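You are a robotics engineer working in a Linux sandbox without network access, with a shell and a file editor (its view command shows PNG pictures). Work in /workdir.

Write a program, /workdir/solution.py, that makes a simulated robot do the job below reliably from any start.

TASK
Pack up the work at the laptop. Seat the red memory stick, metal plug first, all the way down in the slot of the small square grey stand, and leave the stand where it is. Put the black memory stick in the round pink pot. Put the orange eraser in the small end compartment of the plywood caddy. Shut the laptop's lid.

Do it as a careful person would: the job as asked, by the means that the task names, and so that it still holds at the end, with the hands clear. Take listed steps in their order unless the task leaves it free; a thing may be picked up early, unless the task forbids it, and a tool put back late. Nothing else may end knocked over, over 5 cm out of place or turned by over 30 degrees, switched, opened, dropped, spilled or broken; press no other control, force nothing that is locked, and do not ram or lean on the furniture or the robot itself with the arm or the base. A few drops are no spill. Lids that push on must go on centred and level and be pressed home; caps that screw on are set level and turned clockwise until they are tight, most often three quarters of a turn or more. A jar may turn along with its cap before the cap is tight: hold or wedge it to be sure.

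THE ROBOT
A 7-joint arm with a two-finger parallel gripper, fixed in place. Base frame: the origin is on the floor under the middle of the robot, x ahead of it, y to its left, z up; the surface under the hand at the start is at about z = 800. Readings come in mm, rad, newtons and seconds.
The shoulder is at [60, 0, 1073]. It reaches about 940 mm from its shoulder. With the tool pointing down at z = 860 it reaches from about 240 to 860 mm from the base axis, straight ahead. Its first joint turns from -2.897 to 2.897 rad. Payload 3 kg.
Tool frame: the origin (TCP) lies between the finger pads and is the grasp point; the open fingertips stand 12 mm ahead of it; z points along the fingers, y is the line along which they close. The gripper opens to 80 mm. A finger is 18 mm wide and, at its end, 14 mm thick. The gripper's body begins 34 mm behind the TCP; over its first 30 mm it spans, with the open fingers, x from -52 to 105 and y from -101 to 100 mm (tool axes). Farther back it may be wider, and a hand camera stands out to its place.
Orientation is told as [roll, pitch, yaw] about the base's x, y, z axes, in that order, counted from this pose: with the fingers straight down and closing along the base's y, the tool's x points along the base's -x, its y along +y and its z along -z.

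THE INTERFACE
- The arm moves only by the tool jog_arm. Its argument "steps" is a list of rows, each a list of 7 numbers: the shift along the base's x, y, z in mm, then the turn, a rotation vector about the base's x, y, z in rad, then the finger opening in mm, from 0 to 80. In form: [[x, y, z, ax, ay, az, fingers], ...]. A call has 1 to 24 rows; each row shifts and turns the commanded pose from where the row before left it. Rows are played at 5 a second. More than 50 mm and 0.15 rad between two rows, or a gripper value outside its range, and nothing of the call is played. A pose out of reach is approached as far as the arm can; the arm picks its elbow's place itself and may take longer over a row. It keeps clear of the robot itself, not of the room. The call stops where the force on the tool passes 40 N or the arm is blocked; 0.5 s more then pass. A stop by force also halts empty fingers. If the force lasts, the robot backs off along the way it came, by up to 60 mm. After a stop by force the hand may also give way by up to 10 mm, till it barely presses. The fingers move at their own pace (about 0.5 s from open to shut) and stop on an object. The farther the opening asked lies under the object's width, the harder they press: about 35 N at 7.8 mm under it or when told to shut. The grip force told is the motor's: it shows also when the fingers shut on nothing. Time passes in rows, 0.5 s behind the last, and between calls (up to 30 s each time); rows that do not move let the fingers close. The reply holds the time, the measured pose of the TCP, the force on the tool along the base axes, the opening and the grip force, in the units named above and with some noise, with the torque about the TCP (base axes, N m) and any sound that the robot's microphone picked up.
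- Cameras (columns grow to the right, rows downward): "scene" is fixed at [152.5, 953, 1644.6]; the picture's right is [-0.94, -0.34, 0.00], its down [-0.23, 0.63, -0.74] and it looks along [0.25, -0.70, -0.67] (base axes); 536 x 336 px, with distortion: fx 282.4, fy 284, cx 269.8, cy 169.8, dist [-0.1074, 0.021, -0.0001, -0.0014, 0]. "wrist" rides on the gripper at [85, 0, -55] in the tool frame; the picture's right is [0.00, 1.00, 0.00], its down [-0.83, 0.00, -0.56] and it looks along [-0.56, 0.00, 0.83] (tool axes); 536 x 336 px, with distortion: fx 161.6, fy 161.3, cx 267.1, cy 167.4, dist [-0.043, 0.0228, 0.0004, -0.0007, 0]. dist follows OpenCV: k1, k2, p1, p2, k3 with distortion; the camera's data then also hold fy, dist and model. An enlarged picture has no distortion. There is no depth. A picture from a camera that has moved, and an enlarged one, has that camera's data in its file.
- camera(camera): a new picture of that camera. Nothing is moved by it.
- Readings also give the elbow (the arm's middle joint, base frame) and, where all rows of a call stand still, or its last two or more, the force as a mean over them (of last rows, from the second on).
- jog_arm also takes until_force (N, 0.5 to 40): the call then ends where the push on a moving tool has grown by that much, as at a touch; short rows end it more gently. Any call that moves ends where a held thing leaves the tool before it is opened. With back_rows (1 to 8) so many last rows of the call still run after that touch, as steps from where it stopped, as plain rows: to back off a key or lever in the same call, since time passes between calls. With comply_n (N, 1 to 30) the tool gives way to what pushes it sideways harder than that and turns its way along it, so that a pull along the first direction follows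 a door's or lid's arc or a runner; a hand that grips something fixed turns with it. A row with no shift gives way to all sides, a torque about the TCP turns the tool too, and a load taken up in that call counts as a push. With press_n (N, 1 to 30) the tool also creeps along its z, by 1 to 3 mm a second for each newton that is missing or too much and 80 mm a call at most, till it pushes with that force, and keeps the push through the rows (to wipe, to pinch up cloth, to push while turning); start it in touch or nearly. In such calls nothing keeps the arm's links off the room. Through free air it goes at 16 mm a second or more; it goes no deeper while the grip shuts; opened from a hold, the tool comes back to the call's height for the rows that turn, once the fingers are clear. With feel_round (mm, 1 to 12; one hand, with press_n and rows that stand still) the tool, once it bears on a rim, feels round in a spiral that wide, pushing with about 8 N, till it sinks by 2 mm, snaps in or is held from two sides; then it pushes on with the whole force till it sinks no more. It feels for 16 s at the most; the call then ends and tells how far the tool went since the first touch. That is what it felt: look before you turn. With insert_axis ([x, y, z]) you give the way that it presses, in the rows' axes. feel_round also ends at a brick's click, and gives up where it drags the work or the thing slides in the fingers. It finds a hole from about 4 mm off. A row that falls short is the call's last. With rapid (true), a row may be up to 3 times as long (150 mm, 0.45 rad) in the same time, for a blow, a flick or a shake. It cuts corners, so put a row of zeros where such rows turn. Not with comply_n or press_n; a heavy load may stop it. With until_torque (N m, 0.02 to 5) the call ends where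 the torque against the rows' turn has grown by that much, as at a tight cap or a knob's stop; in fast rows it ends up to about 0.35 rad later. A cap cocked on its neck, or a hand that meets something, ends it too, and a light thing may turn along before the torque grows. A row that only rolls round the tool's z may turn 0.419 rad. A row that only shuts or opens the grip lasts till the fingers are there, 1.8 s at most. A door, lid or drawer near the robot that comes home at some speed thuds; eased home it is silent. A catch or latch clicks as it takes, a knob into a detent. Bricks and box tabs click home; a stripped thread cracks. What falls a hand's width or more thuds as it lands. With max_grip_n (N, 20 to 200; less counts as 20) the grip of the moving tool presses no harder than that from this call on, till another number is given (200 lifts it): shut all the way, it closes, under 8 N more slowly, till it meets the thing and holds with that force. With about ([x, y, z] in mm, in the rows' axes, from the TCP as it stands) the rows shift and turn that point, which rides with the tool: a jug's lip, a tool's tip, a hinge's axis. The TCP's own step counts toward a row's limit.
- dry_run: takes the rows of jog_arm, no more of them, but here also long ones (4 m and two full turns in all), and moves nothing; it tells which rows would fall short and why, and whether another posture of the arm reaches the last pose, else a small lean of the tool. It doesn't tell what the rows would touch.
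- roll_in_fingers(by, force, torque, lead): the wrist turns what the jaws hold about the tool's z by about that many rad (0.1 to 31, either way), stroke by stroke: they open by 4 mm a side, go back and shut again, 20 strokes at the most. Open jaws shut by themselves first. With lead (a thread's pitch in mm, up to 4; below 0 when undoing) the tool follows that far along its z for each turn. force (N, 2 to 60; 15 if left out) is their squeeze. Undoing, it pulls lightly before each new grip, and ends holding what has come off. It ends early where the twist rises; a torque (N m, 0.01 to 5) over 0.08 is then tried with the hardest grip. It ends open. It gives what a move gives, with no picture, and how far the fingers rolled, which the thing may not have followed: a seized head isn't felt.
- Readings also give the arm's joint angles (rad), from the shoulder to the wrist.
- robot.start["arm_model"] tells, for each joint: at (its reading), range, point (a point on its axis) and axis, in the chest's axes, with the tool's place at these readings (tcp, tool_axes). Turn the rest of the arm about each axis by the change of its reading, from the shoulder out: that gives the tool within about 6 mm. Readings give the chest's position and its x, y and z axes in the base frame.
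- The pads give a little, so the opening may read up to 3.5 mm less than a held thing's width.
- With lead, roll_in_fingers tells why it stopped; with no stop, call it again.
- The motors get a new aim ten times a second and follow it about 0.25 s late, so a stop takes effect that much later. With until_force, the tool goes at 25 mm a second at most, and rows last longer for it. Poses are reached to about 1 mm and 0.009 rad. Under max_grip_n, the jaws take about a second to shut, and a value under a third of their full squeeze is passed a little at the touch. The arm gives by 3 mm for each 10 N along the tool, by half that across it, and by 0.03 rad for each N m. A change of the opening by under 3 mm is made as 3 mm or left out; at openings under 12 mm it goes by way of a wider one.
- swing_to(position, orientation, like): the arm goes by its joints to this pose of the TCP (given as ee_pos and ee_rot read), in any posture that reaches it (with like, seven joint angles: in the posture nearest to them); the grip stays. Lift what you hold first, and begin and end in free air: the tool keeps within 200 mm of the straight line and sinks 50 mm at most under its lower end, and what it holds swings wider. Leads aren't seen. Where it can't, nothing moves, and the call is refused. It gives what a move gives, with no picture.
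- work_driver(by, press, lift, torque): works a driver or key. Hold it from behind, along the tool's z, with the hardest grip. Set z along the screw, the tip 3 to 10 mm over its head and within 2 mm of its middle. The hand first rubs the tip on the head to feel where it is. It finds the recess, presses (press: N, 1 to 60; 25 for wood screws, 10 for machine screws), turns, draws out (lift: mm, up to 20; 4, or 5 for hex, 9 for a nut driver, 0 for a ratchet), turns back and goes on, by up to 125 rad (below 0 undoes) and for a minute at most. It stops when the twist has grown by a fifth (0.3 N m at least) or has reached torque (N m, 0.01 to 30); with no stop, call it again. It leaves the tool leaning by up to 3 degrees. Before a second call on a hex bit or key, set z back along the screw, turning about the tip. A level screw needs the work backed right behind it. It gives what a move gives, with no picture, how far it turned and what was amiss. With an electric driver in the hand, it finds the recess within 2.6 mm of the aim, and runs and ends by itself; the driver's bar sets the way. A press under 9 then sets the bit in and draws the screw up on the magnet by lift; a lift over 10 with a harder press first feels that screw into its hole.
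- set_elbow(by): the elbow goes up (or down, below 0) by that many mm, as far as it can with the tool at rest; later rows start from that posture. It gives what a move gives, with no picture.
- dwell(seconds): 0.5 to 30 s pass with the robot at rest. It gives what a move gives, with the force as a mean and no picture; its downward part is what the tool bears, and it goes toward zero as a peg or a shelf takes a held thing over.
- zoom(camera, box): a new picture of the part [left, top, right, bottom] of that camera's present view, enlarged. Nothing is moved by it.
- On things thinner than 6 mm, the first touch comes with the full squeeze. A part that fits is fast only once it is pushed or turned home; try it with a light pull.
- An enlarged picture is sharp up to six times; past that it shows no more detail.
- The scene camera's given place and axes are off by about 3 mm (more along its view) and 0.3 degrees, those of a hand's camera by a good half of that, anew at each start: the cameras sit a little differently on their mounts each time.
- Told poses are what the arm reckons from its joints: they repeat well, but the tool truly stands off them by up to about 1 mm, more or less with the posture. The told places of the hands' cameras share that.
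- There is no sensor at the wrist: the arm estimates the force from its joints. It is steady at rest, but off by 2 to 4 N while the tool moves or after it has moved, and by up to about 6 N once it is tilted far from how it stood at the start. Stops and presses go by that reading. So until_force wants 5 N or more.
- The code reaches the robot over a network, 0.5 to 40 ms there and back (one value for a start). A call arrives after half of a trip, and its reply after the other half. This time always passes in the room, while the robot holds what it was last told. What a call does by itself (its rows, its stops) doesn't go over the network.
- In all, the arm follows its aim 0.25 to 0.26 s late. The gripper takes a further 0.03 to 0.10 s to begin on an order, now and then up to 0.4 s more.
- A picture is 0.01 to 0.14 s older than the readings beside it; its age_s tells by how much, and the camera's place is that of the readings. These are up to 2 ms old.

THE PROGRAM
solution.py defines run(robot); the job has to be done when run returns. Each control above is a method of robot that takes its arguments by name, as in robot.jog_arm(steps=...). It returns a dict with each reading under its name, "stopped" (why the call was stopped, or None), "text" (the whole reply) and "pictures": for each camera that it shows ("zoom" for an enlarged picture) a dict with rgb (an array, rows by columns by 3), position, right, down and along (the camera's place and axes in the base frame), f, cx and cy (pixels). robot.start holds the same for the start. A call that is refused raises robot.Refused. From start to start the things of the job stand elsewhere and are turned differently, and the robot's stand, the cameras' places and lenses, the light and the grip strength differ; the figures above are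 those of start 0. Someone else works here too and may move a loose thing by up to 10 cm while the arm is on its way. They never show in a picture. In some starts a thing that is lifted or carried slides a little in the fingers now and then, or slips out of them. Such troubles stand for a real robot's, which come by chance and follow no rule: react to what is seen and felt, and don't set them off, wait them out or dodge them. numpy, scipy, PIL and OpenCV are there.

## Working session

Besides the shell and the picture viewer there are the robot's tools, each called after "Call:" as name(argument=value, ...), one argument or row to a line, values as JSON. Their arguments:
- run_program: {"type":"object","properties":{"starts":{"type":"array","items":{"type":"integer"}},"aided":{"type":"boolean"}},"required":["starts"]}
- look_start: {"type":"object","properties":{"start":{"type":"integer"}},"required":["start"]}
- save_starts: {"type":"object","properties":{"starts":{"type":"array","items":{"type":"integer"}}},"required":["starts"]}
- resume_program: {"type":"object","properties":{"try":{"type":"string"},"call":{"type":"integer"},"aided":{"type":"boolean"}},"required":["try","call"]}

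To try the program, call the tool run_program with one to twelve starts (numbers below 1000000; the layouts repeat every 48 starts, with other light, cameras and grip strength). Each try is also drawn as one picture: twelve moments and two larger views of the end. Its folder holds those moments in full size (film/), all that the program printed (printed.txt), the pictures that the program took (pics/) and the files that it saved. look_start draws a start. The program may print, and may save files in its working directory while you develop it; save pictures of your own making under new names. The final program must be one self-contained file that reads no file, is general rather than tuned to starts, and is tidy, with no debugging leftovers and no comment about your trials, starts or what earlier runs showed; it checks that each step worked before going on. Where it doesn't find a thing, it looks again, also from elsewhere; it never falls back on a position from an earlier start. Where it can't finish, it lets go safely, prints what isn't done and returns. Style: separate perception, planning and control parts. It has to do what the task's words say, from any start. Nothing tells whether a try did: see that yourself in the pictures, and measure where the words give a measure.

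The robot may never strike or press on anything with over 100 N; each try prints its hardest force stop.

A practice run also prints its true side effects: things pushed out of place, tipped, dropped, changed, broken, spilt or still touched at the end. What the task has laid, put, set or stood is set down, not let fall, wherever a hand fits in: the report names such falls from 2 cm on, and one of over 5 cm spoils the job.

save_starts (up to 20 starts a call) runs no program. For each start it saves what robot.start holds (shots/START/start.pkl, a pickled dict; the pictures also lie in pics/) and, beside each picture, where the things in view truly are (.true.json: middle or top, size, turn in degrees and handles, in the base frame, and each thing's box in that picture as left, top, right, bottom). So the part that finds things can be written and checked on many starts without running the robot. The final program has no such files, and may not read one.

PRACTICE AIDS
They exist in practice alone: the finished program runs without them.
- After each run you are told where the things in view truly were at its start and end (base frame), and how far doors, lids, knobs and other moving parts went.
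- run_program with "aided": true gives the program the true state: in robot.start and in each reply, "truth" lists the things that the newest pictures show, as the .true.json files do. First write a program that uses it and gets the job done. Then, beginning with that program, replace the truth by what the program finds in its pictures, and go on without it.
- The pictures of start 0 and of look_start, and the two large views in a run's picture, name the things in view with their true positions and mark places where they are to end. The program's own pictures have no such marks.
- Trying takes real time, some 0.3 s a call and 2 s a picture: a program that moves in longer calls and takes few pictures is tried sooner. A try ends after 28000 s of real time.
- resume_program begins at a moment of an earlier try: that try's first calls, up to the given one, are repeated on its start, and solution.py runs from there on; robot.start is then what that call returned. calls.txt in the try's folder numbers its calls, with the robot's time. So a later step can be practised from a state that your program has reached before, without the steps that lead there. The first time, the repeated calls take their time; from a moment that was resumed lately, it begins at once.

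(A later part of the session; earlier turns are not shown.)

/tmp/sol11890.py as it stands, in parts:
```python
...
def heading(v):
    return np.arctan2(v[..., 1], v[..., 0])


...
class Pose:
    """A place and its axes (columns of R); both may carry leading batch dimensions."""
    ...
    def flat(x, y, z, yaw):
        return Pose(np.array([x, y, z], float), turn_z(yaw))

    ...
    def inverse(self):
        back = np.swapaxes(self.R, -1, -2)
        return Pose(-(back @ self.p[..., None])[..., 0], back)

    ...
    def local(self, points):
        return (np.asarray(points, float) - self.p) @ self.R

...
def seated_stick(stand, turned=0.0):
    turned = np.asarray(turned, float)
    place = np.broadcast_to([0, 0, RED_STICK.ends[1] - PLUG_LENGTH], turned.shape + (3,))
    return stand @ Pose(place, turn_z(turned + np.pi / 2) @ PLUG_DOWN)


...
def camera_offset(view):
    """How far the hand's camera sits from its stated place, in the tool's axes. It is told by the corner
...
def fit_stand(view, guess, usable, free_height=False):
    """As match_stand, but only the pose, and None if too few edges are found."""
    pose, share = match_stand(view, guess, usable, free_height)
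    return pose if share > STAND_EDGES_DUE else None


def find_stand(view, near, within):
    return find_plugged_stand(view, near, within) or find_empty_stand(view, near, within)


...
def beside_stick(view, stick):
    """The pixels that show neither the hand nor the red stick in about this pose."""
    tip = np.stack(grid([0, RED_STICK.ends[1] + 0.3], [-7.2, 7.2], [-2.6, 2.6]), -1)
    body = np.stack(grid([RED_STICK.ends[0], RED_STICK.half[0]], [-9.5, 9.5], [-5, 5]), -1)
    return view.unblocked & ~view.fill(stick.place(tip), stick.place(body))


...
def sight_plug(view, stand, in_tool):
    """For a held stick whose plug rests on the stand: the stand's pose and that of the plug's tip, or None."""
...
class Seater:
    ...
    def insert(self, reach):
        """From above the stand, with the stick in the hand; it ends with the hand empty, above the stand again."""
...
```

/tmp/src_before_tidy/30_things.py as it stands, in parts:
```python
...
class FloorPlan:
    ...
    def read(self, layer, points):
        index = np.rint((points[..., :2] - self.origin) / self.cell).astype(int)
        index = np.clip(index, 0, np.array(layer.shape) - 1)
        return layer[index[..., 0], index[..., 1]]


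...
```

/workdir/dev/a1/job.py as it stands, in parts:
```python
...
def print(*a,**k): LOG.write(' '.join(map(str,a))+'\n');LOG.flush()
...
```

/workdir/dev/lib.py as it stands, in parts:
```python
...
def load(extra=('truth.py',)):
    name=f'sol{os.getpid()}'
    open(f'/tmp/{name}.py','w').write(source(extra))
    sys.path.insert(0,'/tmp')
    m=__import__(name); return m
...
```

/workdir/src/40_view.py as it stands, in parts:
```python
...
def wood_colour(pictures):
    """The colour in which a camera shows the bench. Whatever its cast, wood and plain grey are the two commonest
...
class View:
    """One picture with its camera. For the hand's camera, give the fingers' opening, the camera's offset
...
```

View /workdir/dev/s44.png

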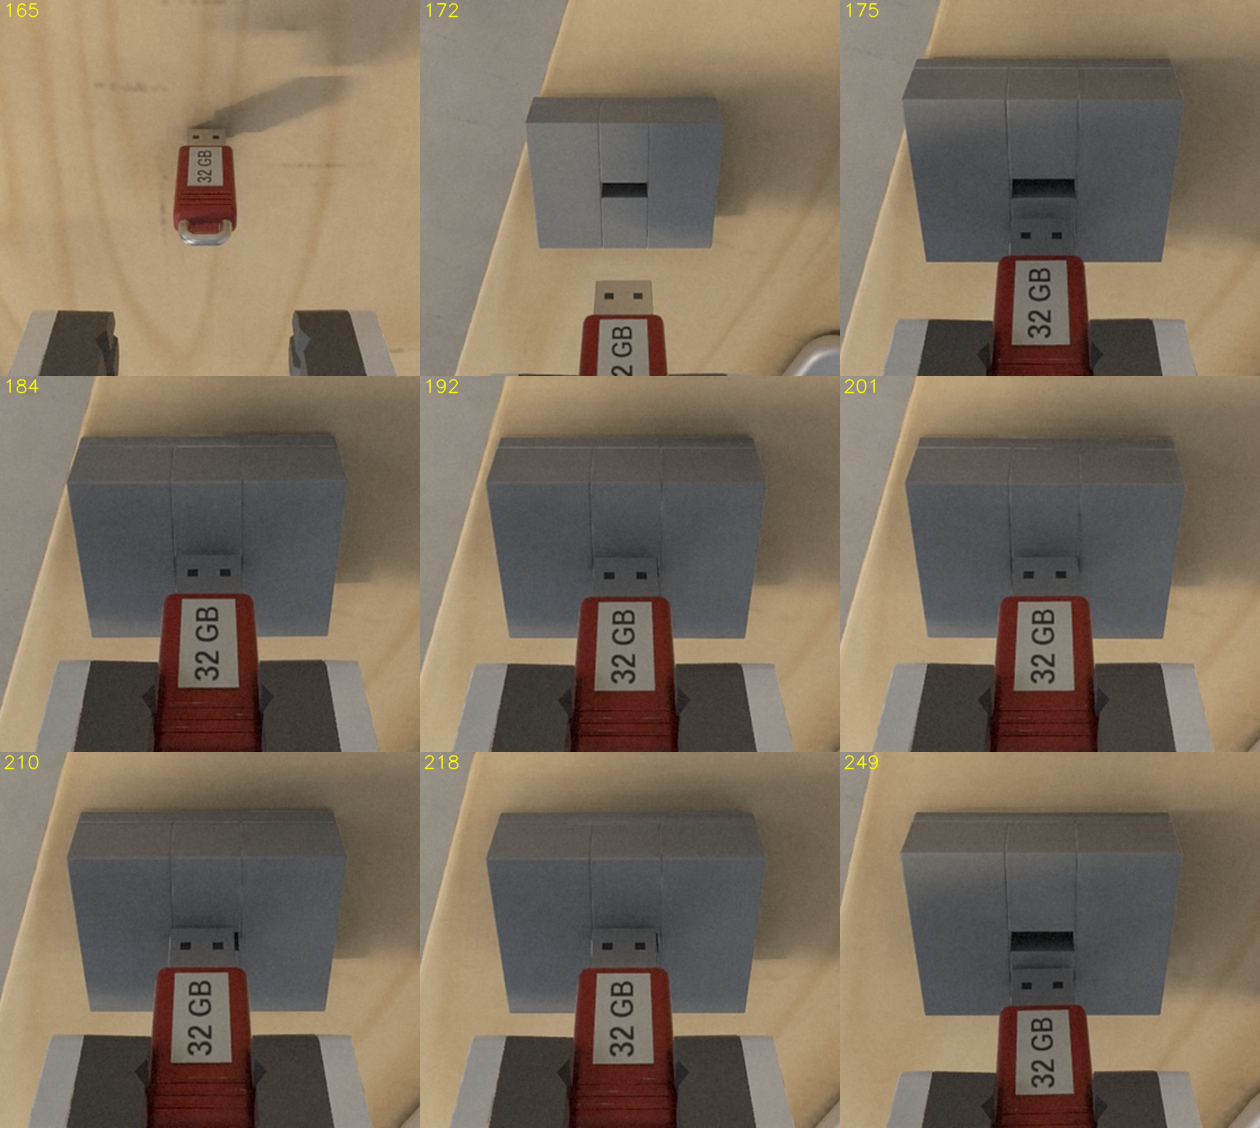

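```bash
cd /workdir && cp solution.py dev/solution_050.py && python3 dev/mk.py truth.py dbg.py && grep -n "def find_plug(" -A32 src/43_things.py && grep -n "def fit_stand" -A30 src/43_things.py && grep -n "SLOT_HALF\|RED_STICK =\|STAND_\|PLUG_LENGTH =\|ARM_GIVE =" src/20_robot.py src/30_things.py && python3 - <<'EOF'
import glob,re,collections
c=collections.Counter()
for f in sorted(glob.glob('/workdir/runs/0[34][0-9]_start*/log.txt')):
    n=int(f.split('/')[-2][:3])
    if n<39 or n in (40,42,43,44,45,46): continue
    t=open(f).read(); c[len(re.findall('lean_in',t))]+=1
print(sorted(c.items()))
EOF
```

```text
267:def find_plug(view, tip):
268-    """Where the tip of a downward plug is, told by its two holes, or None. Its height and its direction are
269-    those of the pose expected, whose x lies along the plug's width."""
270-    holes_at = tip.R @ [0, np.sign(tip.local(view.camera.p)[1]) * RED_STICK.tip[1], HOLE_FROM_TIP]
271-    x, z = np.meshgrid(*[np.arange(-10, 10.01, 0.1)] * 2, indexing="ij")
272-    face = tip.place(np.stack([x, 0 * x, z], -1)) + holes_at
273-    light = view.sample(np.log(view.rgb.mean(-1) + 10), face)
274-    square = ndimage.uniform_filter(light, 13)
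275-    darker = np.min([np.roll(square, (i, j), (0, 1)) for i, j in ((19, 0), (-19, 0), (0, 20), (0, -20))], 0) - square
276-    apart = int(10 * HOLE_APART)
277-    pair = np.minimum(darker[:-apart], darker[apart:])[20:-20, 25:-25]
278-    if pair.max() < 0.12:
279-        return None
280-    first, holes = np.add(np.unravel_index(pair.argmax(), pair.shape), (20, 25)), []
281-    for i, j in (first, first + (apart, 0)):
282-        part = np.s_[i - 17:i + 18, j - 17:j + 18]
283-        weights = np.maximum(square[i, j] + 0.6 * darker[i, j] - light[part], 0)
284-        holes.append(weights.ravel() @ face[part].reshape(-1, 3) / weights.sum())
285-    return view.on_level(view.pixels(np.mean(holes, 0)), tip.p[2] + HOLE_FROM_TIP) - holes_at
286-
287-
288-def sight_plug(view, stand, in_tool):
289-    """For a held stick whose plug rests on the stand: the stand's pose and that of the plug's tip, or None."""
290-    stick = view.tool @ in_tool
291-    stick = stick.shifted((stand.p - stick.place([RED_STICK.ends[1], 0, 0])) * UP)
292-    stand = fit_stand(view, stand, beside_stick(view, stick), free_height=True)
293-    if stand is None:
294-        return None
295-    tip = Pose.flat(*stick.place([RED_STICK.ends[1], 0, 0])[:2], stand.p[2], heading(stick.R[:, 1]))
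296-    seen = find_plug(view, tip)
297-    return stand, tip if seen is None else Pose(seen, tip.R)
298-
299-
221:def fit_stand(view, guess, usable, free_height=False):
222-    """As match_stand, but only the pose, and None if too few edges are found."""
223-    pose, share = match_stand(view, guess, usable, free_height)
224-    return pose if share > STAND_EDGES_DUE else None
225-
226-
227-def find_stand(view, near, within):
228-    return find_plugged_stand(view, near, within) or find_empty_stand(view, near, within)
229-
230-
231-def find_empty_stand(view, near, within):
232-    """An even grey square with sharp edges and a dark middle."""
233-    x, y = STAND_HALF
234-    pattern = [("grey", 1.0, (2 - x, x - 2), (2 - y, y - 2)), ("contrast", -1.5, (4 - x, x - 4), (4 - y, y - 4)),
235-               ("dark", 1.0, (-5, 5), (-1, 1)), ("dark", -1.0, (-12, 12), (-9, 9))]
236-    for sign in (1, -1):
237-        pattern += [("contrast", 0.3, (sign * x, sign * x), (-y, y)), ("contrast", 0.3, (-x, x), (sign * y, sign * y))]
238-    top = np.r_[near[:2], TABLE + STAND_HEIGHT]
239-    guess, score = match_pattern([view], pattern, top, within, np.arange(30) * np.pi / 30, 1.0)
240-    return fit_stand(view, guess, view.unblocked) if score > 1.7 else None
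241-
242-
243-def beside_stick(view, stick):
244-    """The pixels that show neither the hand nor the red stick in about this pose."""
245-    tip = np.stack(grid([0, RED_STICK.ends[1] + 0.3], [-7.2, 7.2], [-2.6, 2.6]), -1)
246-    body = np.stack(grid([RED_STICK.ends[0], RED_STICK.half[0]], [-9.5, 9.5], [-5, 5]), -1)
247-    return view.unblocked & ~view.fill(stick.place(tip), stick.place(body))
248-
249-
250-def find_plugged_stand(view, near, within):
251-    """The stand under the red stick, if that stands in its slot, however deep."""
src/20_robot.py:12:ARM_GIVE = 0.33      # mm by which the tool stays behind its aim for each newton
src/30_things.py:34:RED_STICK = Shape("red stick", "red", (15.5, 8.0, 4.0), 1.8, (6.0, 2.25), (-22.5, 27.5), (-15.5, 15.5))
src/30_things.py:42:STAND_HALF, STAND_HEIGHT, SLOT_HALF = (25.0, 20.0), 16.0, (6.35, 2.55)
src/30_things.py:75:    return Box.spanning(stand, (-STAND_HALF[0], -STAND_HALF[1], -STAND_HEIGHT), (*STAND_HALF, 0))
[(2, 42), (4, 4), (7, 1), (8, 1)]
```

Call:
run_program(
  starts=[44],
  aided=true,
)

```text
start 44: the program ran to its end; ended at 279 s after 173 calls; force stops 1, the hardest at 40 N; side effects: none; picture: runs/051_start44/film.png
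truly, at the start (base frame, mm): red memory stick middle [308.0, 252.0, 804.0], turned -45.0 degrees; memory stick stand middle [390.0, 47.0, 808.0], turned -115.0 degrees; memory stick middle [209.0, 323.0, 804.0], turned -45.0 degrees; printed pot middle [324.0, 347.0, 822.0], turned -58.0 degrees; eraser middle [679.0, 387.0, 806.0], turned 76.0 degrees; plywood caddy middle [703.0, 567.0, 833.0], turned 140.0 degrees; laptop lid middle [755.0, 138.0, 919.0], turned to 100.0 degrees (shut 0.0, open 125.0)
truly, at the end (base frame, mm): red memory stick middle [393.0, 47.0, 830.0], turned -115.0 degrees; memory stick stand middle [393.0, 47.0, 808.0], turned -114.0 degrees; printed pot middle [324.0, 345.0, 822.0], turned -58.0 degrees; eraser middle [616.0, 638.0, 835.0], turned 63.0 degrees; plywood caddy middle [703.0, 567.0, 833.0], turned 140.0 degrees; laptop lid middle [665.0, 48.0, 813.0], turned to -0.0 degrees (shut 0.0, open 125.0); laptop middle [665.0, 48.0, 805.0], turned -45.0 degrees
truly, parts that move: laptop lid turns from 0 (shut) to 125 (open) degrees: 100 at the start, -0 to 100 on the way, -0 at the end; pliers handle turns from 0 (shut) to 28 (open) degrees: 0 at the start, 0 to 0 on the way, 0 at the end; spray cleaner trigger turns from 0 (shut) to 20 (open) degrees: -0 at the start, -0 to -0 on the way, -0 at the end
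done
```

```bash
cd /workdir && cut -c1-220 runs/051_start44/log.txt; ls dev; for f in $(grep -lc lean_in runs/039*/log.txt runs/041*/log.txt runs/047*/log.txt runs/048*/log.txt); do n=$(grep -c "lean_in" $f); if [ $n -gt 2 ]; then echo $f; grep "lean_in\|entered" $f | cut -c1-200; fi; done
```

```text
[0|3] bench (np.float64(45.3), 1009)
[20|23] bench (np.float64(44.8), 996)
[32|26] v012_inspect_laptop_ err [0.7, -2.6, 0.0] -0.1 lid 101.0
[37|29] v013_inspect_caddy err [1.3, 5.9, 0.0] -0.7
[42|33] v014_inspect_pot err [0.8, 1.7, 0.0] 0.0
[46|36] v015_inspect_stand err [0.6, -0.0, -0.0] 0.4
[50|39] v016_inspect_eraser err [0.5, 0.8, 0.0] -0.8
[55|42] v017_inspect_black err [1.1, 1.1, 0.0] 0.9
[57|44] v018_inspect_red err [1.4, 1.2, 0.0] -0.2
[60|46] v019_inspect_red err [1.3, 1.2, 0.0] 0.3
[60|46] plan_red_upright cost 5+2 gaps 12 13 mid z 25
[96|62] let go red stick [0.06, -0.66, -1.07]
[103|67] v021_inspect_red err [-0.1, 1.1, 0.0] -0.8
[104|69] v022_inspect_stand err [-0.2, 1.0, -0.0] 0.5
[104|69] plan_red_into_stand cost 0+0 gaps 50 55 mid z 29
[119|80] v025_lean_in_ [0.19, -8.79] 0.31 z 858.3 lag [-0.19, 0.35]
[129|87] lean_in [1, -1, 0] sank 3.9
[129|87] entered 3.9 lag [0.29, -0.77]
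[136|89] heard snap
[136|89] pushed 11.0 None
[136|89] let go red stick [2.39, 0.34, 2.3]
[141|93] v026_depth_seen_ 11.4
[141|93] is_home snap True
[141|93] seat_red_stick DONE
[144|95] v027_inspect_pot err [0.1, 1.1, 0.0] 0.0
[145|97] v028_inspect_black err [0.1, 0.8, 0.0] 0.7
[145|97] plan_black_into_pot cost 0+5 gaps 46 14 mid z 41
[161|107] let go black stick [-0.09, 0.13, 0.35]
[169|112] put_black_stick DONE
[174|116] v032_inspect_caddy err [1.9, 3.9, 0.0] -1.0
[179|119] v033_inspect_eraser err [0.5, 0.3, 0.0] -0.0
[179|119] plan_eraser_into_caddy NOWAY the hand has no room
[179|119] plan_relocation cost 0+2 gaps 32 43 mid z 7
[198|130] let go eraser [0.12, 0.73, 1.32]
[206|136] v035_inspect_caddy err [2.0, 3.6, 0.0] -0.4
[210|139] v036_inspect_eraser err [0.5, 0.8, 0.0] -0.9
[210|139] plan_eraser_into_caddy cost 0+10 gaps 16 9 mid z 38
[234|151] let go eraser [0.36, 0.09, 0.35]
[247|158] put_eraser DONE
[253|162] v040_inspect_laptop_ err [0.6, -0.8, 0.0] -0.1 lid 99.0
[276|170] STOP jog_arm stopped in row 17: the force on the tool passed its limit at 40 N (the readings are from after the stop); the  [1.3, 0.5, 1.0] [-0.02, 0.39, 0.0, 2.21, 0.31, 0.56, -1.08] [-0.02, 0.41, 0.01, 2.21, 
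[279|173] v041_inspect_laptop_ err [2.6, -2.0, 0.0] 0.0 lid 0.0
[279|173] shut_lid DONE
[279|173] END [] cpu 40.14
a1
base.py
c1.py
dbg.py
ed.py
end_049.png
endcrop.py
ex1.py
ex10.py
ex2.py
ex3.py
ex4.py
ex5.py
ex6.py
ex7.py
ex8.py
ex9.py
exh.py
grid.py
half.py
kin.py
lib.py
lidtest.py
m.py
mk.py
mont.py
only_eraser.py
ortho.py
p1.py
p10.py
p11.py
p12.py
p13.py
p2.py
p3.py
p4.py
p5.py
p6.py
p7.py
p8.py
p9.py
pv.py
q1.py
q10.py
q11.py
q12.py
q13.py
q14.py
q15.py
q2.py
q3.py
q4.py
q5.py
q6.py
q7.py
q8.py
q9.py
r1.py
r2.py
r3.py
r4.py
r5.py
r6.py
r7.py
res.py
s44.png
settest.py
sheet.py
sheet_049.png
sheet_050.png
slips.py
solution_050.py
sum.py
t1.py
t10.py
t11.py
t11b.py
t12.py
t13.py
t14.py
t15.py
t16.py
t17.py
t18.py
t19.py
t2.py
t20.py
t21.py
t22.py
t3.py
t4.py
t5.py
t6.py
t7.py
t8.py
t9.py
tab.py
tab2.py
truth.py
w1.py
runs/041_start113/log.txt
[118|89] v027_lean_in_ [0.94, -9.28] -0.31 z 857.2 lag [0.75, 0.03]
[128|96] lean_in [1, -1, 0] sank 0.0
[128|97] v028_lean_in_ [-0.47, 1.08] 0.12 z 857.2 lag [0.5, 0.95]
[138|104] lean_in [1, -1, 0] sank 5.6
[138|104] entered 5.6 lag [-0.23, 1.33]
runs/041_start115/log.txt
[109|82] v025_lean_in_ [0.72, -10.29] -0.1 z 857.5 lag [0.07, -0.24]
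[119|89] lean_in [1, 1, 0] sank 0.3
[119|90] v026_lean_in_ [0.94, 1.43] 0.22 z 857.2 lag [0.05, -0.09]
[130|97] lean_in [1, 1, 0] sank 2.3
[130|97] entered 2.6 lag [0.06, -0.37]
runs/047_start113/log.txt
[151|109] v031_lean_in_ [1.47, -10.08] -0.08 z 857.4 lag [1.13, -0.17]
[160|116] lean_in [1, -1, 0] sank -0.1
[160|117] v032_lean_in_ [-0.76, 0.77] -0.36 z 857.5 lag [0.11, 0.36]
[170|124] lean_in [1, -1, 0] sank 0.2
[170|125] v033_lean_in_ [-0.9, 1.43] 0.11 z 857.3 lag [0.39, 0.71]
[180|132] lean_in [1, -1, 0] sank 0.1
[180|133] v034_lean_in_ [-0.02, 0.96] -0.04 z 857.2 lag [-0.09, 0.92]
[189|140] lean_in [1, -1, 0] sank 5.5
[189|140] entered 5.7 lag [-0.19, 1.26]
runs/047_start129/log.txt
[115|83] v025_lean_in_ [-1.34, -9.27] -0.39 z 857.6 lag [-0.37, -0.21]
[125|90] lean_in [-1, 1, 0] sank 0.2
[125|91] v026_lean_in_ [-0.5, 0.92] 0.39 z 857.4 lag [0.13, -0.0]
[135|98] lean_in [-1, 1, 0] sank 5.2
[135|98] entered 5.4 lag [0.78, 0.1]
runs/048_start135/log.txt
[97|74] v025_lean_in_ [0.12, -7.55] 0.34 z 870.0 lag [-0.06, -1.05]
[107|81] lean_in [-1, -1, 0] sank -1.2
[107|82] v026_lean_in_ [3.07, 2.34] -0.3 z 871.2 lag [-0.09, -1.59]
[117|89] lean_in [-1, -1, 0] sank -0.1
[117|90] v027_lean_in_ None None z 871.3 lag None
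[181|135] v036_lean_in_ [-0.07, -9.03] -0.02 z 857.5 lag [-0.09, -0.33]
[190|142] lean_in [-1, -1, 0] sank 5.2
[190|142] entered 5.2 lag [0.26, -0.65]
runs/048_start147/log.txt
[123|91] v027_lean_in_ [0.8, -8.41] 0.16 z 857.6 lag [0.06, 0.07]
[132|98] lean_in [-1, -1, 0] sank 0.1
[132|99] v028_lean_in_ [0.24, 0.35] -0.37 z 857.5 lag [0.01, -1.34]
[143|106] lean_in [-1, -1, 0] sank 5.8
[143|106] entered 5.9 lag [0.4, 0.02]
```

```bash
cd /workdir && cat dev/res.py | head -60; sed -n 1,40p dev/lib.py; cat dev/mk.py; sed -n 1,75p src/40_view.py; sed -n 195,222p src/43_things.py
```

```text
def restore(robot,f):
    """Job with the scene of a saved picture (development only)."""
    note(robot.start);d=pickle.load(open(f,'rb'));job=D.job=Job(robot)
    ts=truth_scene(list(d['truth'].values()));job.scene.plan,job.scene.wall_fittings=ts.plan,ts.wall_fittings
    for n,(p,R) in d['poses'].items(): job.scene.put(n,Pose(p,R))
    job.arm.camera_offset=d['offset']
    if d['load']:
        n,p,R,w=d['load'];job.hand.load=Load(SHAPES[n],Pose(p,R),w);job.arm.opening=0.
    return job
import glob,sys,pickle,json,os
def source(extra=()):
    return ''.join(open(f).read() for f in sorted(glob.glob('/workdir/src/*.py'))+['/workdir/dev/'+e for e in extra])
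def load(extra=('truth.py',)):
    name=f'sol{os.getpid()}'
    open(f'/tmp/{name}.py','w').write(source(extra))
    sys.path.insert(0,'/tmp')
    m=__import__(name); return m
def things(i):
    return [t for c in ('scene','wrist') for t in json.load(open(f'/workdir/shots/{i}/pics/000_{c}.true.json'))['things']]
def start(i): return pickle.load(open(f'/workdir/shots/{i}/start.pkl','rb'))
OFF={}
def offset(S,r):
    import numpy as np
    if r not in OFF: OFF[r]=np.median([S.camera_offset(S.View(pickle.load(open(f,'rb'))['pic'],80.)) for f in sorted(glob.glob(r+'/v00[1-4]*.pkl'))],0)
    return OFF[r]
WOOD={}
def wood(S,r):
    if r not in WOOD:
        ds=[pickle.load(open(f,'rb')) for f in sorted(glob.glob(r+'/v0[01]*sweep*.pkl'))[:8] or sorted(glob.glob(r+'/v00[1-4]*.pkl'))]
        WOOD[r]=S.wood_colour([d['pic'] for d in ds if d['width'] is not None])
    return WOOD[r]
def sample(S,f):
    d=pickle.load(open(f,'rb'));V=S.View(d['pic'],d['width'],d['offset'] if 'offset' in d else offset(S,os.path.dirname(f)),wood(S,os.path.dirname(f)) if d['width'] is not None else None);V.d=d;V.name=f.split('start')[-1][:-4]
    if 'truth' in d: V.sc=S.truth_scene(list(d['truth'].values()))
    return V
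def show(ims,cols,scale=1.0,names=None):
    import cv2; from mont import mont
    o=[]
    for k,i in enumerate(ims):
        i=cv2.resize(i[:,:,::-1].copy(),None,fx=scale,fy=scale,interpolation=cv2.INTER_AREA if scale<1 else cv2.INTER_CUBIC)
        if names: cv2.putText(i,str(names[k]),(3,12),0,.42,(255,0,255),1)
        o.append(i)
    h=max(i.shape[0] for i in o);w=max(i.shape[1] for i in o)
    o=[cv2.copyMakeBorder(i,0,h-i.shape[0],0,w-i.shape[1],0) for i in o]
    cv2.imwrite('/workdir/view/a.png',mont(o,cols))
import sys; sys.path.insert(0,'/workdir/dev')
from lib import *
open('/workdir/solution.py','w').write(source(sys.argv[1:]))


# ======================================================================================
# Perception: pictures
# ======================================================================================

def read_image(image, pixels):
    places = np.clip(pixels, -9, 9999).astype(np.float32).reshape(-1, pixels.shape[-2], 2)
    values = cv2.remap(np.asarray(image, np.float32), places, None, cv2.INTER_LINEAR)
    return values.reshape(pixels.shape[:-1] + image.shape[2:])


@dataclass
class Lens:
    focal: np.ndarray
    centre: np.ndarray
    distortion: tuple
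    size: tuple

    @staticmethod
    def of(picture):
        rows, columns, _ = picture["rgb"].shape
        return Lens(np.array([picture["f"], picture.get("fy", picture["f"])], float),
                    np.array([picture["cx"], picture["cy"]], float),
                    tuple(picture.get("dist", (0, 0))[:2]), (columns, rows))

    def _stretch(self, slopes):
        k1, k2 = self.distortion
        r2 = np.minimum(dot(slopes, slopes), 6.0)[..., None]
        return 1 + k1 * r2 + k2 * r2 ** 2

    def pixels(self, points):
        """Where points of the camera's frame show; far outside the picture for those behind it."""
        slopes = points[..., :2] / np.maximum(points[..., 2:], 1e-3)
        return self.centre + self.focal * slopes * self._stretch(slopes)

    def rays(self, pixels):
        slopes = seen = (np.asarray(pixels, float) - self.centre) / self.focal
        for _ in range(12 if any(self.distortion) else 0):
            slopes = seen / self._stretch(slopes)
        return np.concatenate([slopes, np.ones_like(slopes[..., :1])], -1)

    def all_pixels(self):
        return np.stack(np.meshgrid(*map(np.arange, self.size)), -1)

    def shows(self, pixels, margin=0):
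        return ((pixels >= margin) & (pixels <= np.array(self.size) - 1 - margin)).all(-1)

    def window(self, point, radius):
        """The part of the picture to enlarge so that it shows this much round a point of the camera's frame."""
        around = self.pixels(point + radius * np.vstack([np.eye(3), -np.eye(3)]))
        size = np.array(self.size, float)
        extent = size * np.clip((np.ptp(around, axis=0) / size).max(), 1 / 6, 1)
        corner = np.clip(around.mean(0) - extent / 2, 0, size - extent)
        return np.r_[corner, corner + extent]


def log_colours(rgb):
    """For each pixel its redness, blueness and lightness, as logarithms."""
    red, green, blue = np.moveaxis(np.log(cv2.GaussianBlur(rgb.astype(np.float32), (0, 0), 0.6) + 6), -1, 0)
    return np.stack([red - green, blue - green, (red + green + blue) / 3], -1)


def wood_colour(pictures):
    """The colour in which a camera shows the bench. Whatever its cast, wood and plain grey are the two commonest
    colours of a wide view, and they lie a fixed step apart."""
    colours, step = np.vstack([log_colours(picture["rgb"]).reshape(-1, 3) for picture in pictures]), 0.01
    lit, bins = colours[colours[:, 2] > LIT], np.arange(-1, 1, step)
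    counts = ndimage.gaussian_filter(np.histogram2d(*lit[:, :2].T, bins)[0], 3)
    paired = counts * ndimage.shift(counts, np.divide(WOOD_FROM_GREY, step), order=0)
    hue = bins[list(np.unravel_index(paired.argmax(), paired.shape))] + step / 2
    return np.median(lit[norm(lit[:, :2] - hue) < 0.08], 0)


class View:


# ----- the stand -----

STAND_EDGES_DUE = 0.65


def seen_block_edges(frame, x_span, y_span, height, camera):
    """The edges that outline a block whose top lies in this frame: those of its foot on the sides that show."""
    edges = rectangle_edges(x_span, y_span, 0)
    outward = np.cross(edges[:, 1] - edges[:, 0], UP)
    edges[dot(outward, frame.local(camera) - edges[:, 0]) > 0, :, 2] = -height
    return edges


def match_stand(view, guess, usable, free_height=False):
    """The stand's pose, refined on those of its edges that lie in usable pixels, and the share of them found."""
    (x, y), (slot_x, slot_y) = STAND_HALF, SLOT_HALF
    edges = np.vstack([seen_block_edges(guess, (-x, x), (-y, y), STAND_HEIGHT, view.camera.p),
                       rectangle_edges((-slot_x, slot_x), (-slot_y, slot_y), 0)])
    values, share = fit_edges(view, lambda values: Pose.flat(*values).place(edges), np.r_[guess.p, guess.yaw],
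                              np.array([10, 10, 5 if free_height else 0.01, 0.3]),
                              np.maximum(view.scale(guess.p) * np.array([2.5, 1.2, 0.5]), 2), usable)
    return Pose.flat(*values), share


def fit_stand(view, guess, usable, free_height=False):
    """As match_stand, but only the pose, and None if too few edges are found."""
```

```bash
cd /workdir && sed -n 75,125p src/40_view.py && cat > dev/t23.py <<'EOF'
import sys; sys.path.insert(0,'dev')
from lib import *
import numpy as np, cv2
S=load(())
def pic(n,k='zoom',r='runs/050_start44'):
    d=json.load(open(f'{r}/pics/{n:03d}_{k}.json')); d['rgb']=cv2.imread(f'{r}/pics/{n:03d}_{k}.png')[:,:,::-1].copy(); return d
wide=[pic(n,'wrist') for n in (1,3,8,10,13,16,18,20,24,26)]
off=np.median([S.camera_offset(S.View(p,80.)) for p in wide[:4]],0); wood=S.wood_colour(wide)
print('offset',off)
V=S.View(pic(162),80.,off,wood); stand=S.find_stand(V,np.array([390,47,816.]),30); print(stand.p,np.degrees(stand.yaw))
for n in (172,175,184,192,201,210,218,246,249):
    V=S.View(pic(n),16.,off,wood)
    tool=V.tool
    # nominal grasp: stick hangs straight down
    stick=S.Pose(tool.p+3.5*tool.R[:,2]-10*S.UP, S.seated_stick(S.Pose.flat(0,0,0,S.heading(tool.R[:,1]))).R)
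    if n in (172,246):
        st=S.fit_stand(V,stand,S.beside_stick(V,stick)); print(n,'stand',st and st.p.round(2)); stand=st or stand; continue
    r=S.sight_plug(V,stand,tool.inverse()@stick)
    if r is None: print(n,None); continue
    st,tip=r; sg=np.sign(st.local(V.camera.p)[1])
    print(n,'stand',st.p.round(2),round(np.degrees(st.yaw),2),'plug in stand',(st.local(tip.p)[:2]*sg).round(2),'tool z',tool.p[2].round(2),'tip in tool',tool.local(tip.p).round(2),'tool z axis in stand',(st.R.T@tool.R[:,2]*[sg,sg,1]).round(3),'sg',sg)
    stand=S.Pose.flat(*st.p[:2],816,st.yaw)
EOF
OMP_NUM_THREADS=1 python3 dev/t23.py
```

```text
class View:
    """One picture with its camera. For the hand's camera, give the fingers' opening, the camera's offset
    and, unless the view is wide, the colour in which it shows the bench."""

    def __init__(self, picture, opening=None, offset=(0, 0, 0), wood=None):
        self.rgb, self.usual_wood = picture["rgb"], wood_colour([picture]) if wood is None else wood
        self.lens = Lens.of(picture)
        axes = np.array([picture[k] for k in ("right", "down", "along")], float).T
        stated = Pose(np.array(picture["position"], float), Rotation.from_matrix(axes).as_matrix())
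        self.tool, self.opening = stated @ CAMERA_IN_TOOL.inverse(), opening
        self.camera = stated.shifted(self.tool.R @ offset)

    def pixels(self, points):
        return self.lens.pixels(self.camera.local(points))

    def shows(self, points, margin=0):
        return self.lens.shows(self.pixels(points), margin)

    def on_level(self, pixels, height):
        """The points at this height that these pixels show."""
        rays = self.lens.rays(pixels) @ self.camera.R.T
        return self.camera.p + rays * ((height - self.camera.p[2]) / np.minimum(rays[..., 2], -0.02))[..., None]

    def scale(self, point):
        """Pixels for each mm at this point."""
        return self.lens.focal[0] / max(self.camera.local(point)[2], 1.0)

    def sample(self, image, points):
        """The values of an image of this view's size where these points show; 0 where they don't."""
        return read_image(image, self.pixels(points))

    def fill(self, *point_sets):
        """The pixels within the outline of each convex set of points."""
        mask = np.zeros(self.rgb.shape[:2], np.uint8)
        for points in point_sets:
            cv2.fillConvexPoly(mask, cv2.convexHull(np.clip(self.pixels(points), -3000, 3000).astype(np.int32)), 1)
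        return mask > 0

    @cached_property
    def unblocked(self):
        """The pixels that don't show the hand."""
        if self.opening is None:
            return np.ones(self.rgb.shape[:2], bool)
        parts = [((-10.5, 10.5), (-1.5, 16), (-9, 13)), ((-11.5, 11.5), (6, 24), (-22, -7)),
                 ((-12, 12), (9, 29), (-36, -18))]
        corners = [np.stack(grid(x, side * (self.opening / 2 + np.array(y)), z), -1)
                   for x, y, z in parts for side in (1, -1)]
        fingers = self.fill(*map(self.tool.place, corners))
        rays = self.lens.rays(self.lens.all_pixels()) @ CAMERA_IN_TOOL.R.T
        palm = PALM_EDGE - CAMERA_IN_TOOL.p[::2]
        return ~fingers & (rays[..., 0] * palm[1] > rays[..., 2] * palm[0])
offset [-0.49768394  1.5081731   1.12724031]
[389.90636499  47.44584943 815.99958266] 65.41928122855644
172 stand [389.65  47.99 816.  ]
175 stand [390.67  47.55 814.84] 65.23 plug in stand [ -0.39 -10.09] tool z 857.18 tip in tool [-1.690e+00 -1.000e-02  4.234e+01] tool z axis in stand [-0.003 -0.004 -1.   ] sg 1.0
184 stand [392.61  48.27 814.85] 65.45 plug in stand [0.17 0.69] tool z 856.93 tip in tool [-1.400e+00  1.000e-02  4.207e+01] tool z axis in stand [ 0.002  0.002 -1.   ] sg 1.0
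192 stand [394.76  48.6  815.03] 65.52 plug in stand [-0.17  0.19] tool z 857.13 tip in tool [-1.28 -0.   42.09] tool z axis in stand [-0.003  0.001 -1.   ] sg 1.0
201 stand [396.85  48.89 814.83] 65.37 plug in stand [0.03 0.59] tool z 856.88 tip in tool [-1.010e+00  1.000e-02  4.205e+01] tool z axis in stand [-0.005 -0.003 -1.   ] sg 1.0
210 stand [398.89  49.67 814.72] 65.36 plug in stand [-0.97  1.15] tool z 856.85 tip in tool [-1.040e+00 -2.000e-02  4.213e+01] tool z axis in stand [-0.001 -0.003 -1.   ] sg 1.0
218 stand [401.42  50.4  814.77] 65.25 plug in stand [-0.52  1.4 ] tool z 856.74 tip in tool [-7.700e-01 -4.000e-02  4.196e+01] tool z axis in stand [ 0.     0.002 -1.   ] sg 1.0
246 stand [402.8   50.81 816.  ]
249 stand [404.15  50.8  814.48] 65.23 plug in stand [ 0.06 -9.23] tool z 857.42 tip in tool [-1.79 -0.66 42.93] tool z axis in stand [ 0.003  0.001 -1.   ] sg 1.0
```

```bash
cd /workdir && grep -n "class Reach" -B2 -A24 src/50_plan.py; grep -n "def choose" -A32 src/50_plan.py; grep -n "def plan_red_into_stand" -A8 src/50_plan.py; grep -n "def plan_transfer" -A45 src/50_plan.py; grep -n "\.index" src/*.py; grep -n "def grid" -A4 src/10_head.py; grep -n "def seated_stick" -A6 src/*.py; grep -n "def put" -A8 src/30_things.py
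```

```text
33-
34-@dataclass
35:class Reach:
36-    """A pose for the tool, the straight way into it, and the posture in which that way begins."""
37-    tool: Pose
38-    way_out: np.ndarray
39-    joints: np.ndarray
40-    cost: float
41-    clearance: float
42-    index: int
43-
44-    @property
45-    def entry(self):
46-        return self.tool.shifted(self.way_out)
47-
48-
49-def shortfall(value, wanted):
50-    """0 where the value is at least what is wanted, rising to 1 where it is 0."""
51-    return (np.maximum(wanted - value, 0) / wanted) ** 2
52-
53-
54-def finger_corners(opening):
55-    x, y, side = grid([-FINGER_HALF_WIDTH, FINGER_HALF_WIDTH], [0, 14], [-1, 1])
56-    return np.c_[x, side * (opening / 2 + y), np.full(len(x), FINGER_TIP)]
57-
58-
59-class Space:
166:    def choose(self, tools, ways_out, costs, near, wanted=12.0, least=2.0, pull=0.1, limit=400):
167-        """The best of many candidate poses, each with its straight way out and its own cost."""
168-        ways_out = np.broadcast_to(ways_out, tools.p.shape)
169-        costs = np.broadcast_to(costs, len(tools.p)) + np.where(within_reach(tools), 0, np.inf)
170-        gap = np.full(len(costs), np.inf)
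171-        for share in np.linspace(0, 1, 1 + int(np.ceil(norm(ways_out).max() / 12))):
172-            alive = np.flatnonzero(np.isfinite(costs) & (gap >= least))
173-            if len(alive):
174-                gap[alive] = np.minimum(gap[alive], self.hand_clearance(tools[alive].shifted(share * ways_out[alive])))
175-        alive = np.flatnonzero(np.isfinite(costs) & (gap >= least))
176-        if not len(alive):
177-            raise NoWay("the hand has no room")
178-        so_far = costs[alive] + 10 * shortfall(gap[alive], wanted) + self.clutter_cost(tools[alive])
179-        order, best = np.argsort(so_far)[:limit], None
180-        for begin in range(0, len(order), 20):
181-            batch = order[begin:begin + 20]
182-            if best and so_far[batch[0]] >= best.cost:
183-                break
184-            index = alive[batch]
185-            at_entry, posture_costs = self._entry_postures(tools[index], ways_out[index], near, pull)
186-            total = so_far[batch] + posture_costs
187-            k = total.argmin()
188-            if np.isfinite(total[k]) and (best is None or total[k] < best.cost):
189-                best = Reach(tools[index[k]], ways_out[index[k]], at_entry[k], total[k], gap[index[k]], index[k])
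190-        if best is None:
191-            raise NoWay("the arm can't reach it")
192-        return best
193-
194-    def _retreats(self, joints):
195-        """Postures on straight ways from a posture into free air: up, towards the robot, and back along the tool."""
196-        tool, _ = arm_frames(joints)
197-        inward = -level(heading(tool.p - SHOULDER))
198-        ways = unit(np.array([UP, UP + inward, 0.3 * UP + inward, 0.3 * UP - tool.R[:, 2]]))
715:def plan_red_into_stand(scene, near):
716-    return plan_transfer(scene, RED_STICK, [upright_grasps(scene.poses[RED_STICK.name])], near, plan_seat)
717-
718-
719-def plan_black_into_pot(scene, near):
720-    pose = scene.poses[BLACK_STICK.name]
721-    grasps = upright_grasps(pose) if is_upright(pose) else lying_grasps(BLACK_STICK, pose, [0, 12, 24, 29, 44], [1])
722-    return plan_transfer(scene, BLACK_STICK, [grasps], near, plan_into_pot, good_enough=5)
723-
416:def plan_transfer(scene, shape, families, near, plan_place, good_enough=0.0):
417-    """Of all grasps in these families, the one for which picking and placing together cost least."""
418-    picks, best, reason = [], None, NoWay("it has no grasp")
419-    for grasps in families:
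420-        for index, cost in enumerate(grasps.costs):
421-            try:
422-                picks.append((plan_pick(scene, shape, grasps, index, near, cost), grasps.load(shape, index)))
423-            except NoWay as error:
424-                reason = error
425-    for pick, load in sorted(picks, key=lambda option: option[0].cost):
426-        if best and best.cost <= pick.cost + good_enough:
427-            break
428-        try:
429-            transfer = Transfer(pick, load, plan_place(scene, load, pick.joints))
430-        except NoWay as error:
431-            reason = error
432-            continue
433-        if best is None or transfer.cost < best.cost:
434-            best = transfer
435-    if best is None:
436-        raise reason
437-    return best
438-
439-
440-# ----- setting down on the bench -----
441-
442-def free_spots(scene, near_to, without, count=14, room=45.0):
443-    """Points of bare bench in easy reach, well away from everything, with a cost for each."""
444-    x, y = grid(np.arange(-300, 700, 25.0), np.arange(-700, 701, 25.0))
445-    spots = np.c_[x, y, np.full(len(x), TABLE + 5)]
446-    gap = scene.plan.read(scene.plan.to_covered, spots)
447-    for box in scene.obstacles(without):
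448-        gap = np.minimum(gap, box.distance(spots))
449-    from_base = norm(spots[:, :2] - SHOULDER[:2])
450-    costs = norm(spots[:, :2] - near_to[:2]) / 200 + 4 * shortfall(gap, 2 * room) + ((from_base - 430) / 130) ** 2
451-    chosen = []
452-    for k in np.argsort(costs):
453-        if gap[k] >= room and all(norm(spots[k] - spots[j]) > 45 for j in chosen):
454-            chosen.append(k)
455-            if len(chosen) == count:
456-                break
457-    if not chosen:
458-        raise NoWay("there is no free spot on the bench")
459-    return spots[chosen] - 5 * UP, costs[chosen]
460-
461-
src/50_plan.py:542:            if np.isfinite(space.follow(tools[[reach.index]].shifted(shift), reach.joints)[1][0]):
src/50_plan.py:580:    return replace(reach, index=k[reach.index])
src/50_plan.py:705:    return reach, arcs[reach.index]
src/63_seat.py:18:                self._lean_in(SLOT_CORNERS[reach.index], inset)
77:def grid(*axes):
78-    """Every combination of the given values, one flat array for each axis."""
79-    return [g.ravel() for g in np.meshgrid(*axes, indexing="ij")]
80-
81-
src/30_things.py:68:def seated_stick(stand, turned=0.0):
src/30_things.py-69-    turned = np.asarray(turned, float)
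src/30_things.py-70-    place = np.broadcast_to([0, 0, RED_STICK.ends[1] - PLUG_LENGTH], turned.shape + (3,))
src/30_things.py-71-    return stand @ Pose(place, turn_z(turned + np.pi / 2) @ PLUG_DOWN)
src/30_things.py-72-
src/30_things.py-73-
src/30_things.py-74-def stand_box(stand):
124:    def put(self, name, pose):
125-        self.poses[name], self.leads[name] = pose, [pose.p]
126-
127-    def obstacles(self, without=()):
128-        known = {name: pose for name, pose in self.poses.items() if name not in without}
129-        boxes = [shape.box(known[name]) for name, shape in SHAPES.items() if name in known]
130-        if "stand" in known:
131-            boxes.append(stand_box(known["stand"]))
132-        if "pot" in known:
```

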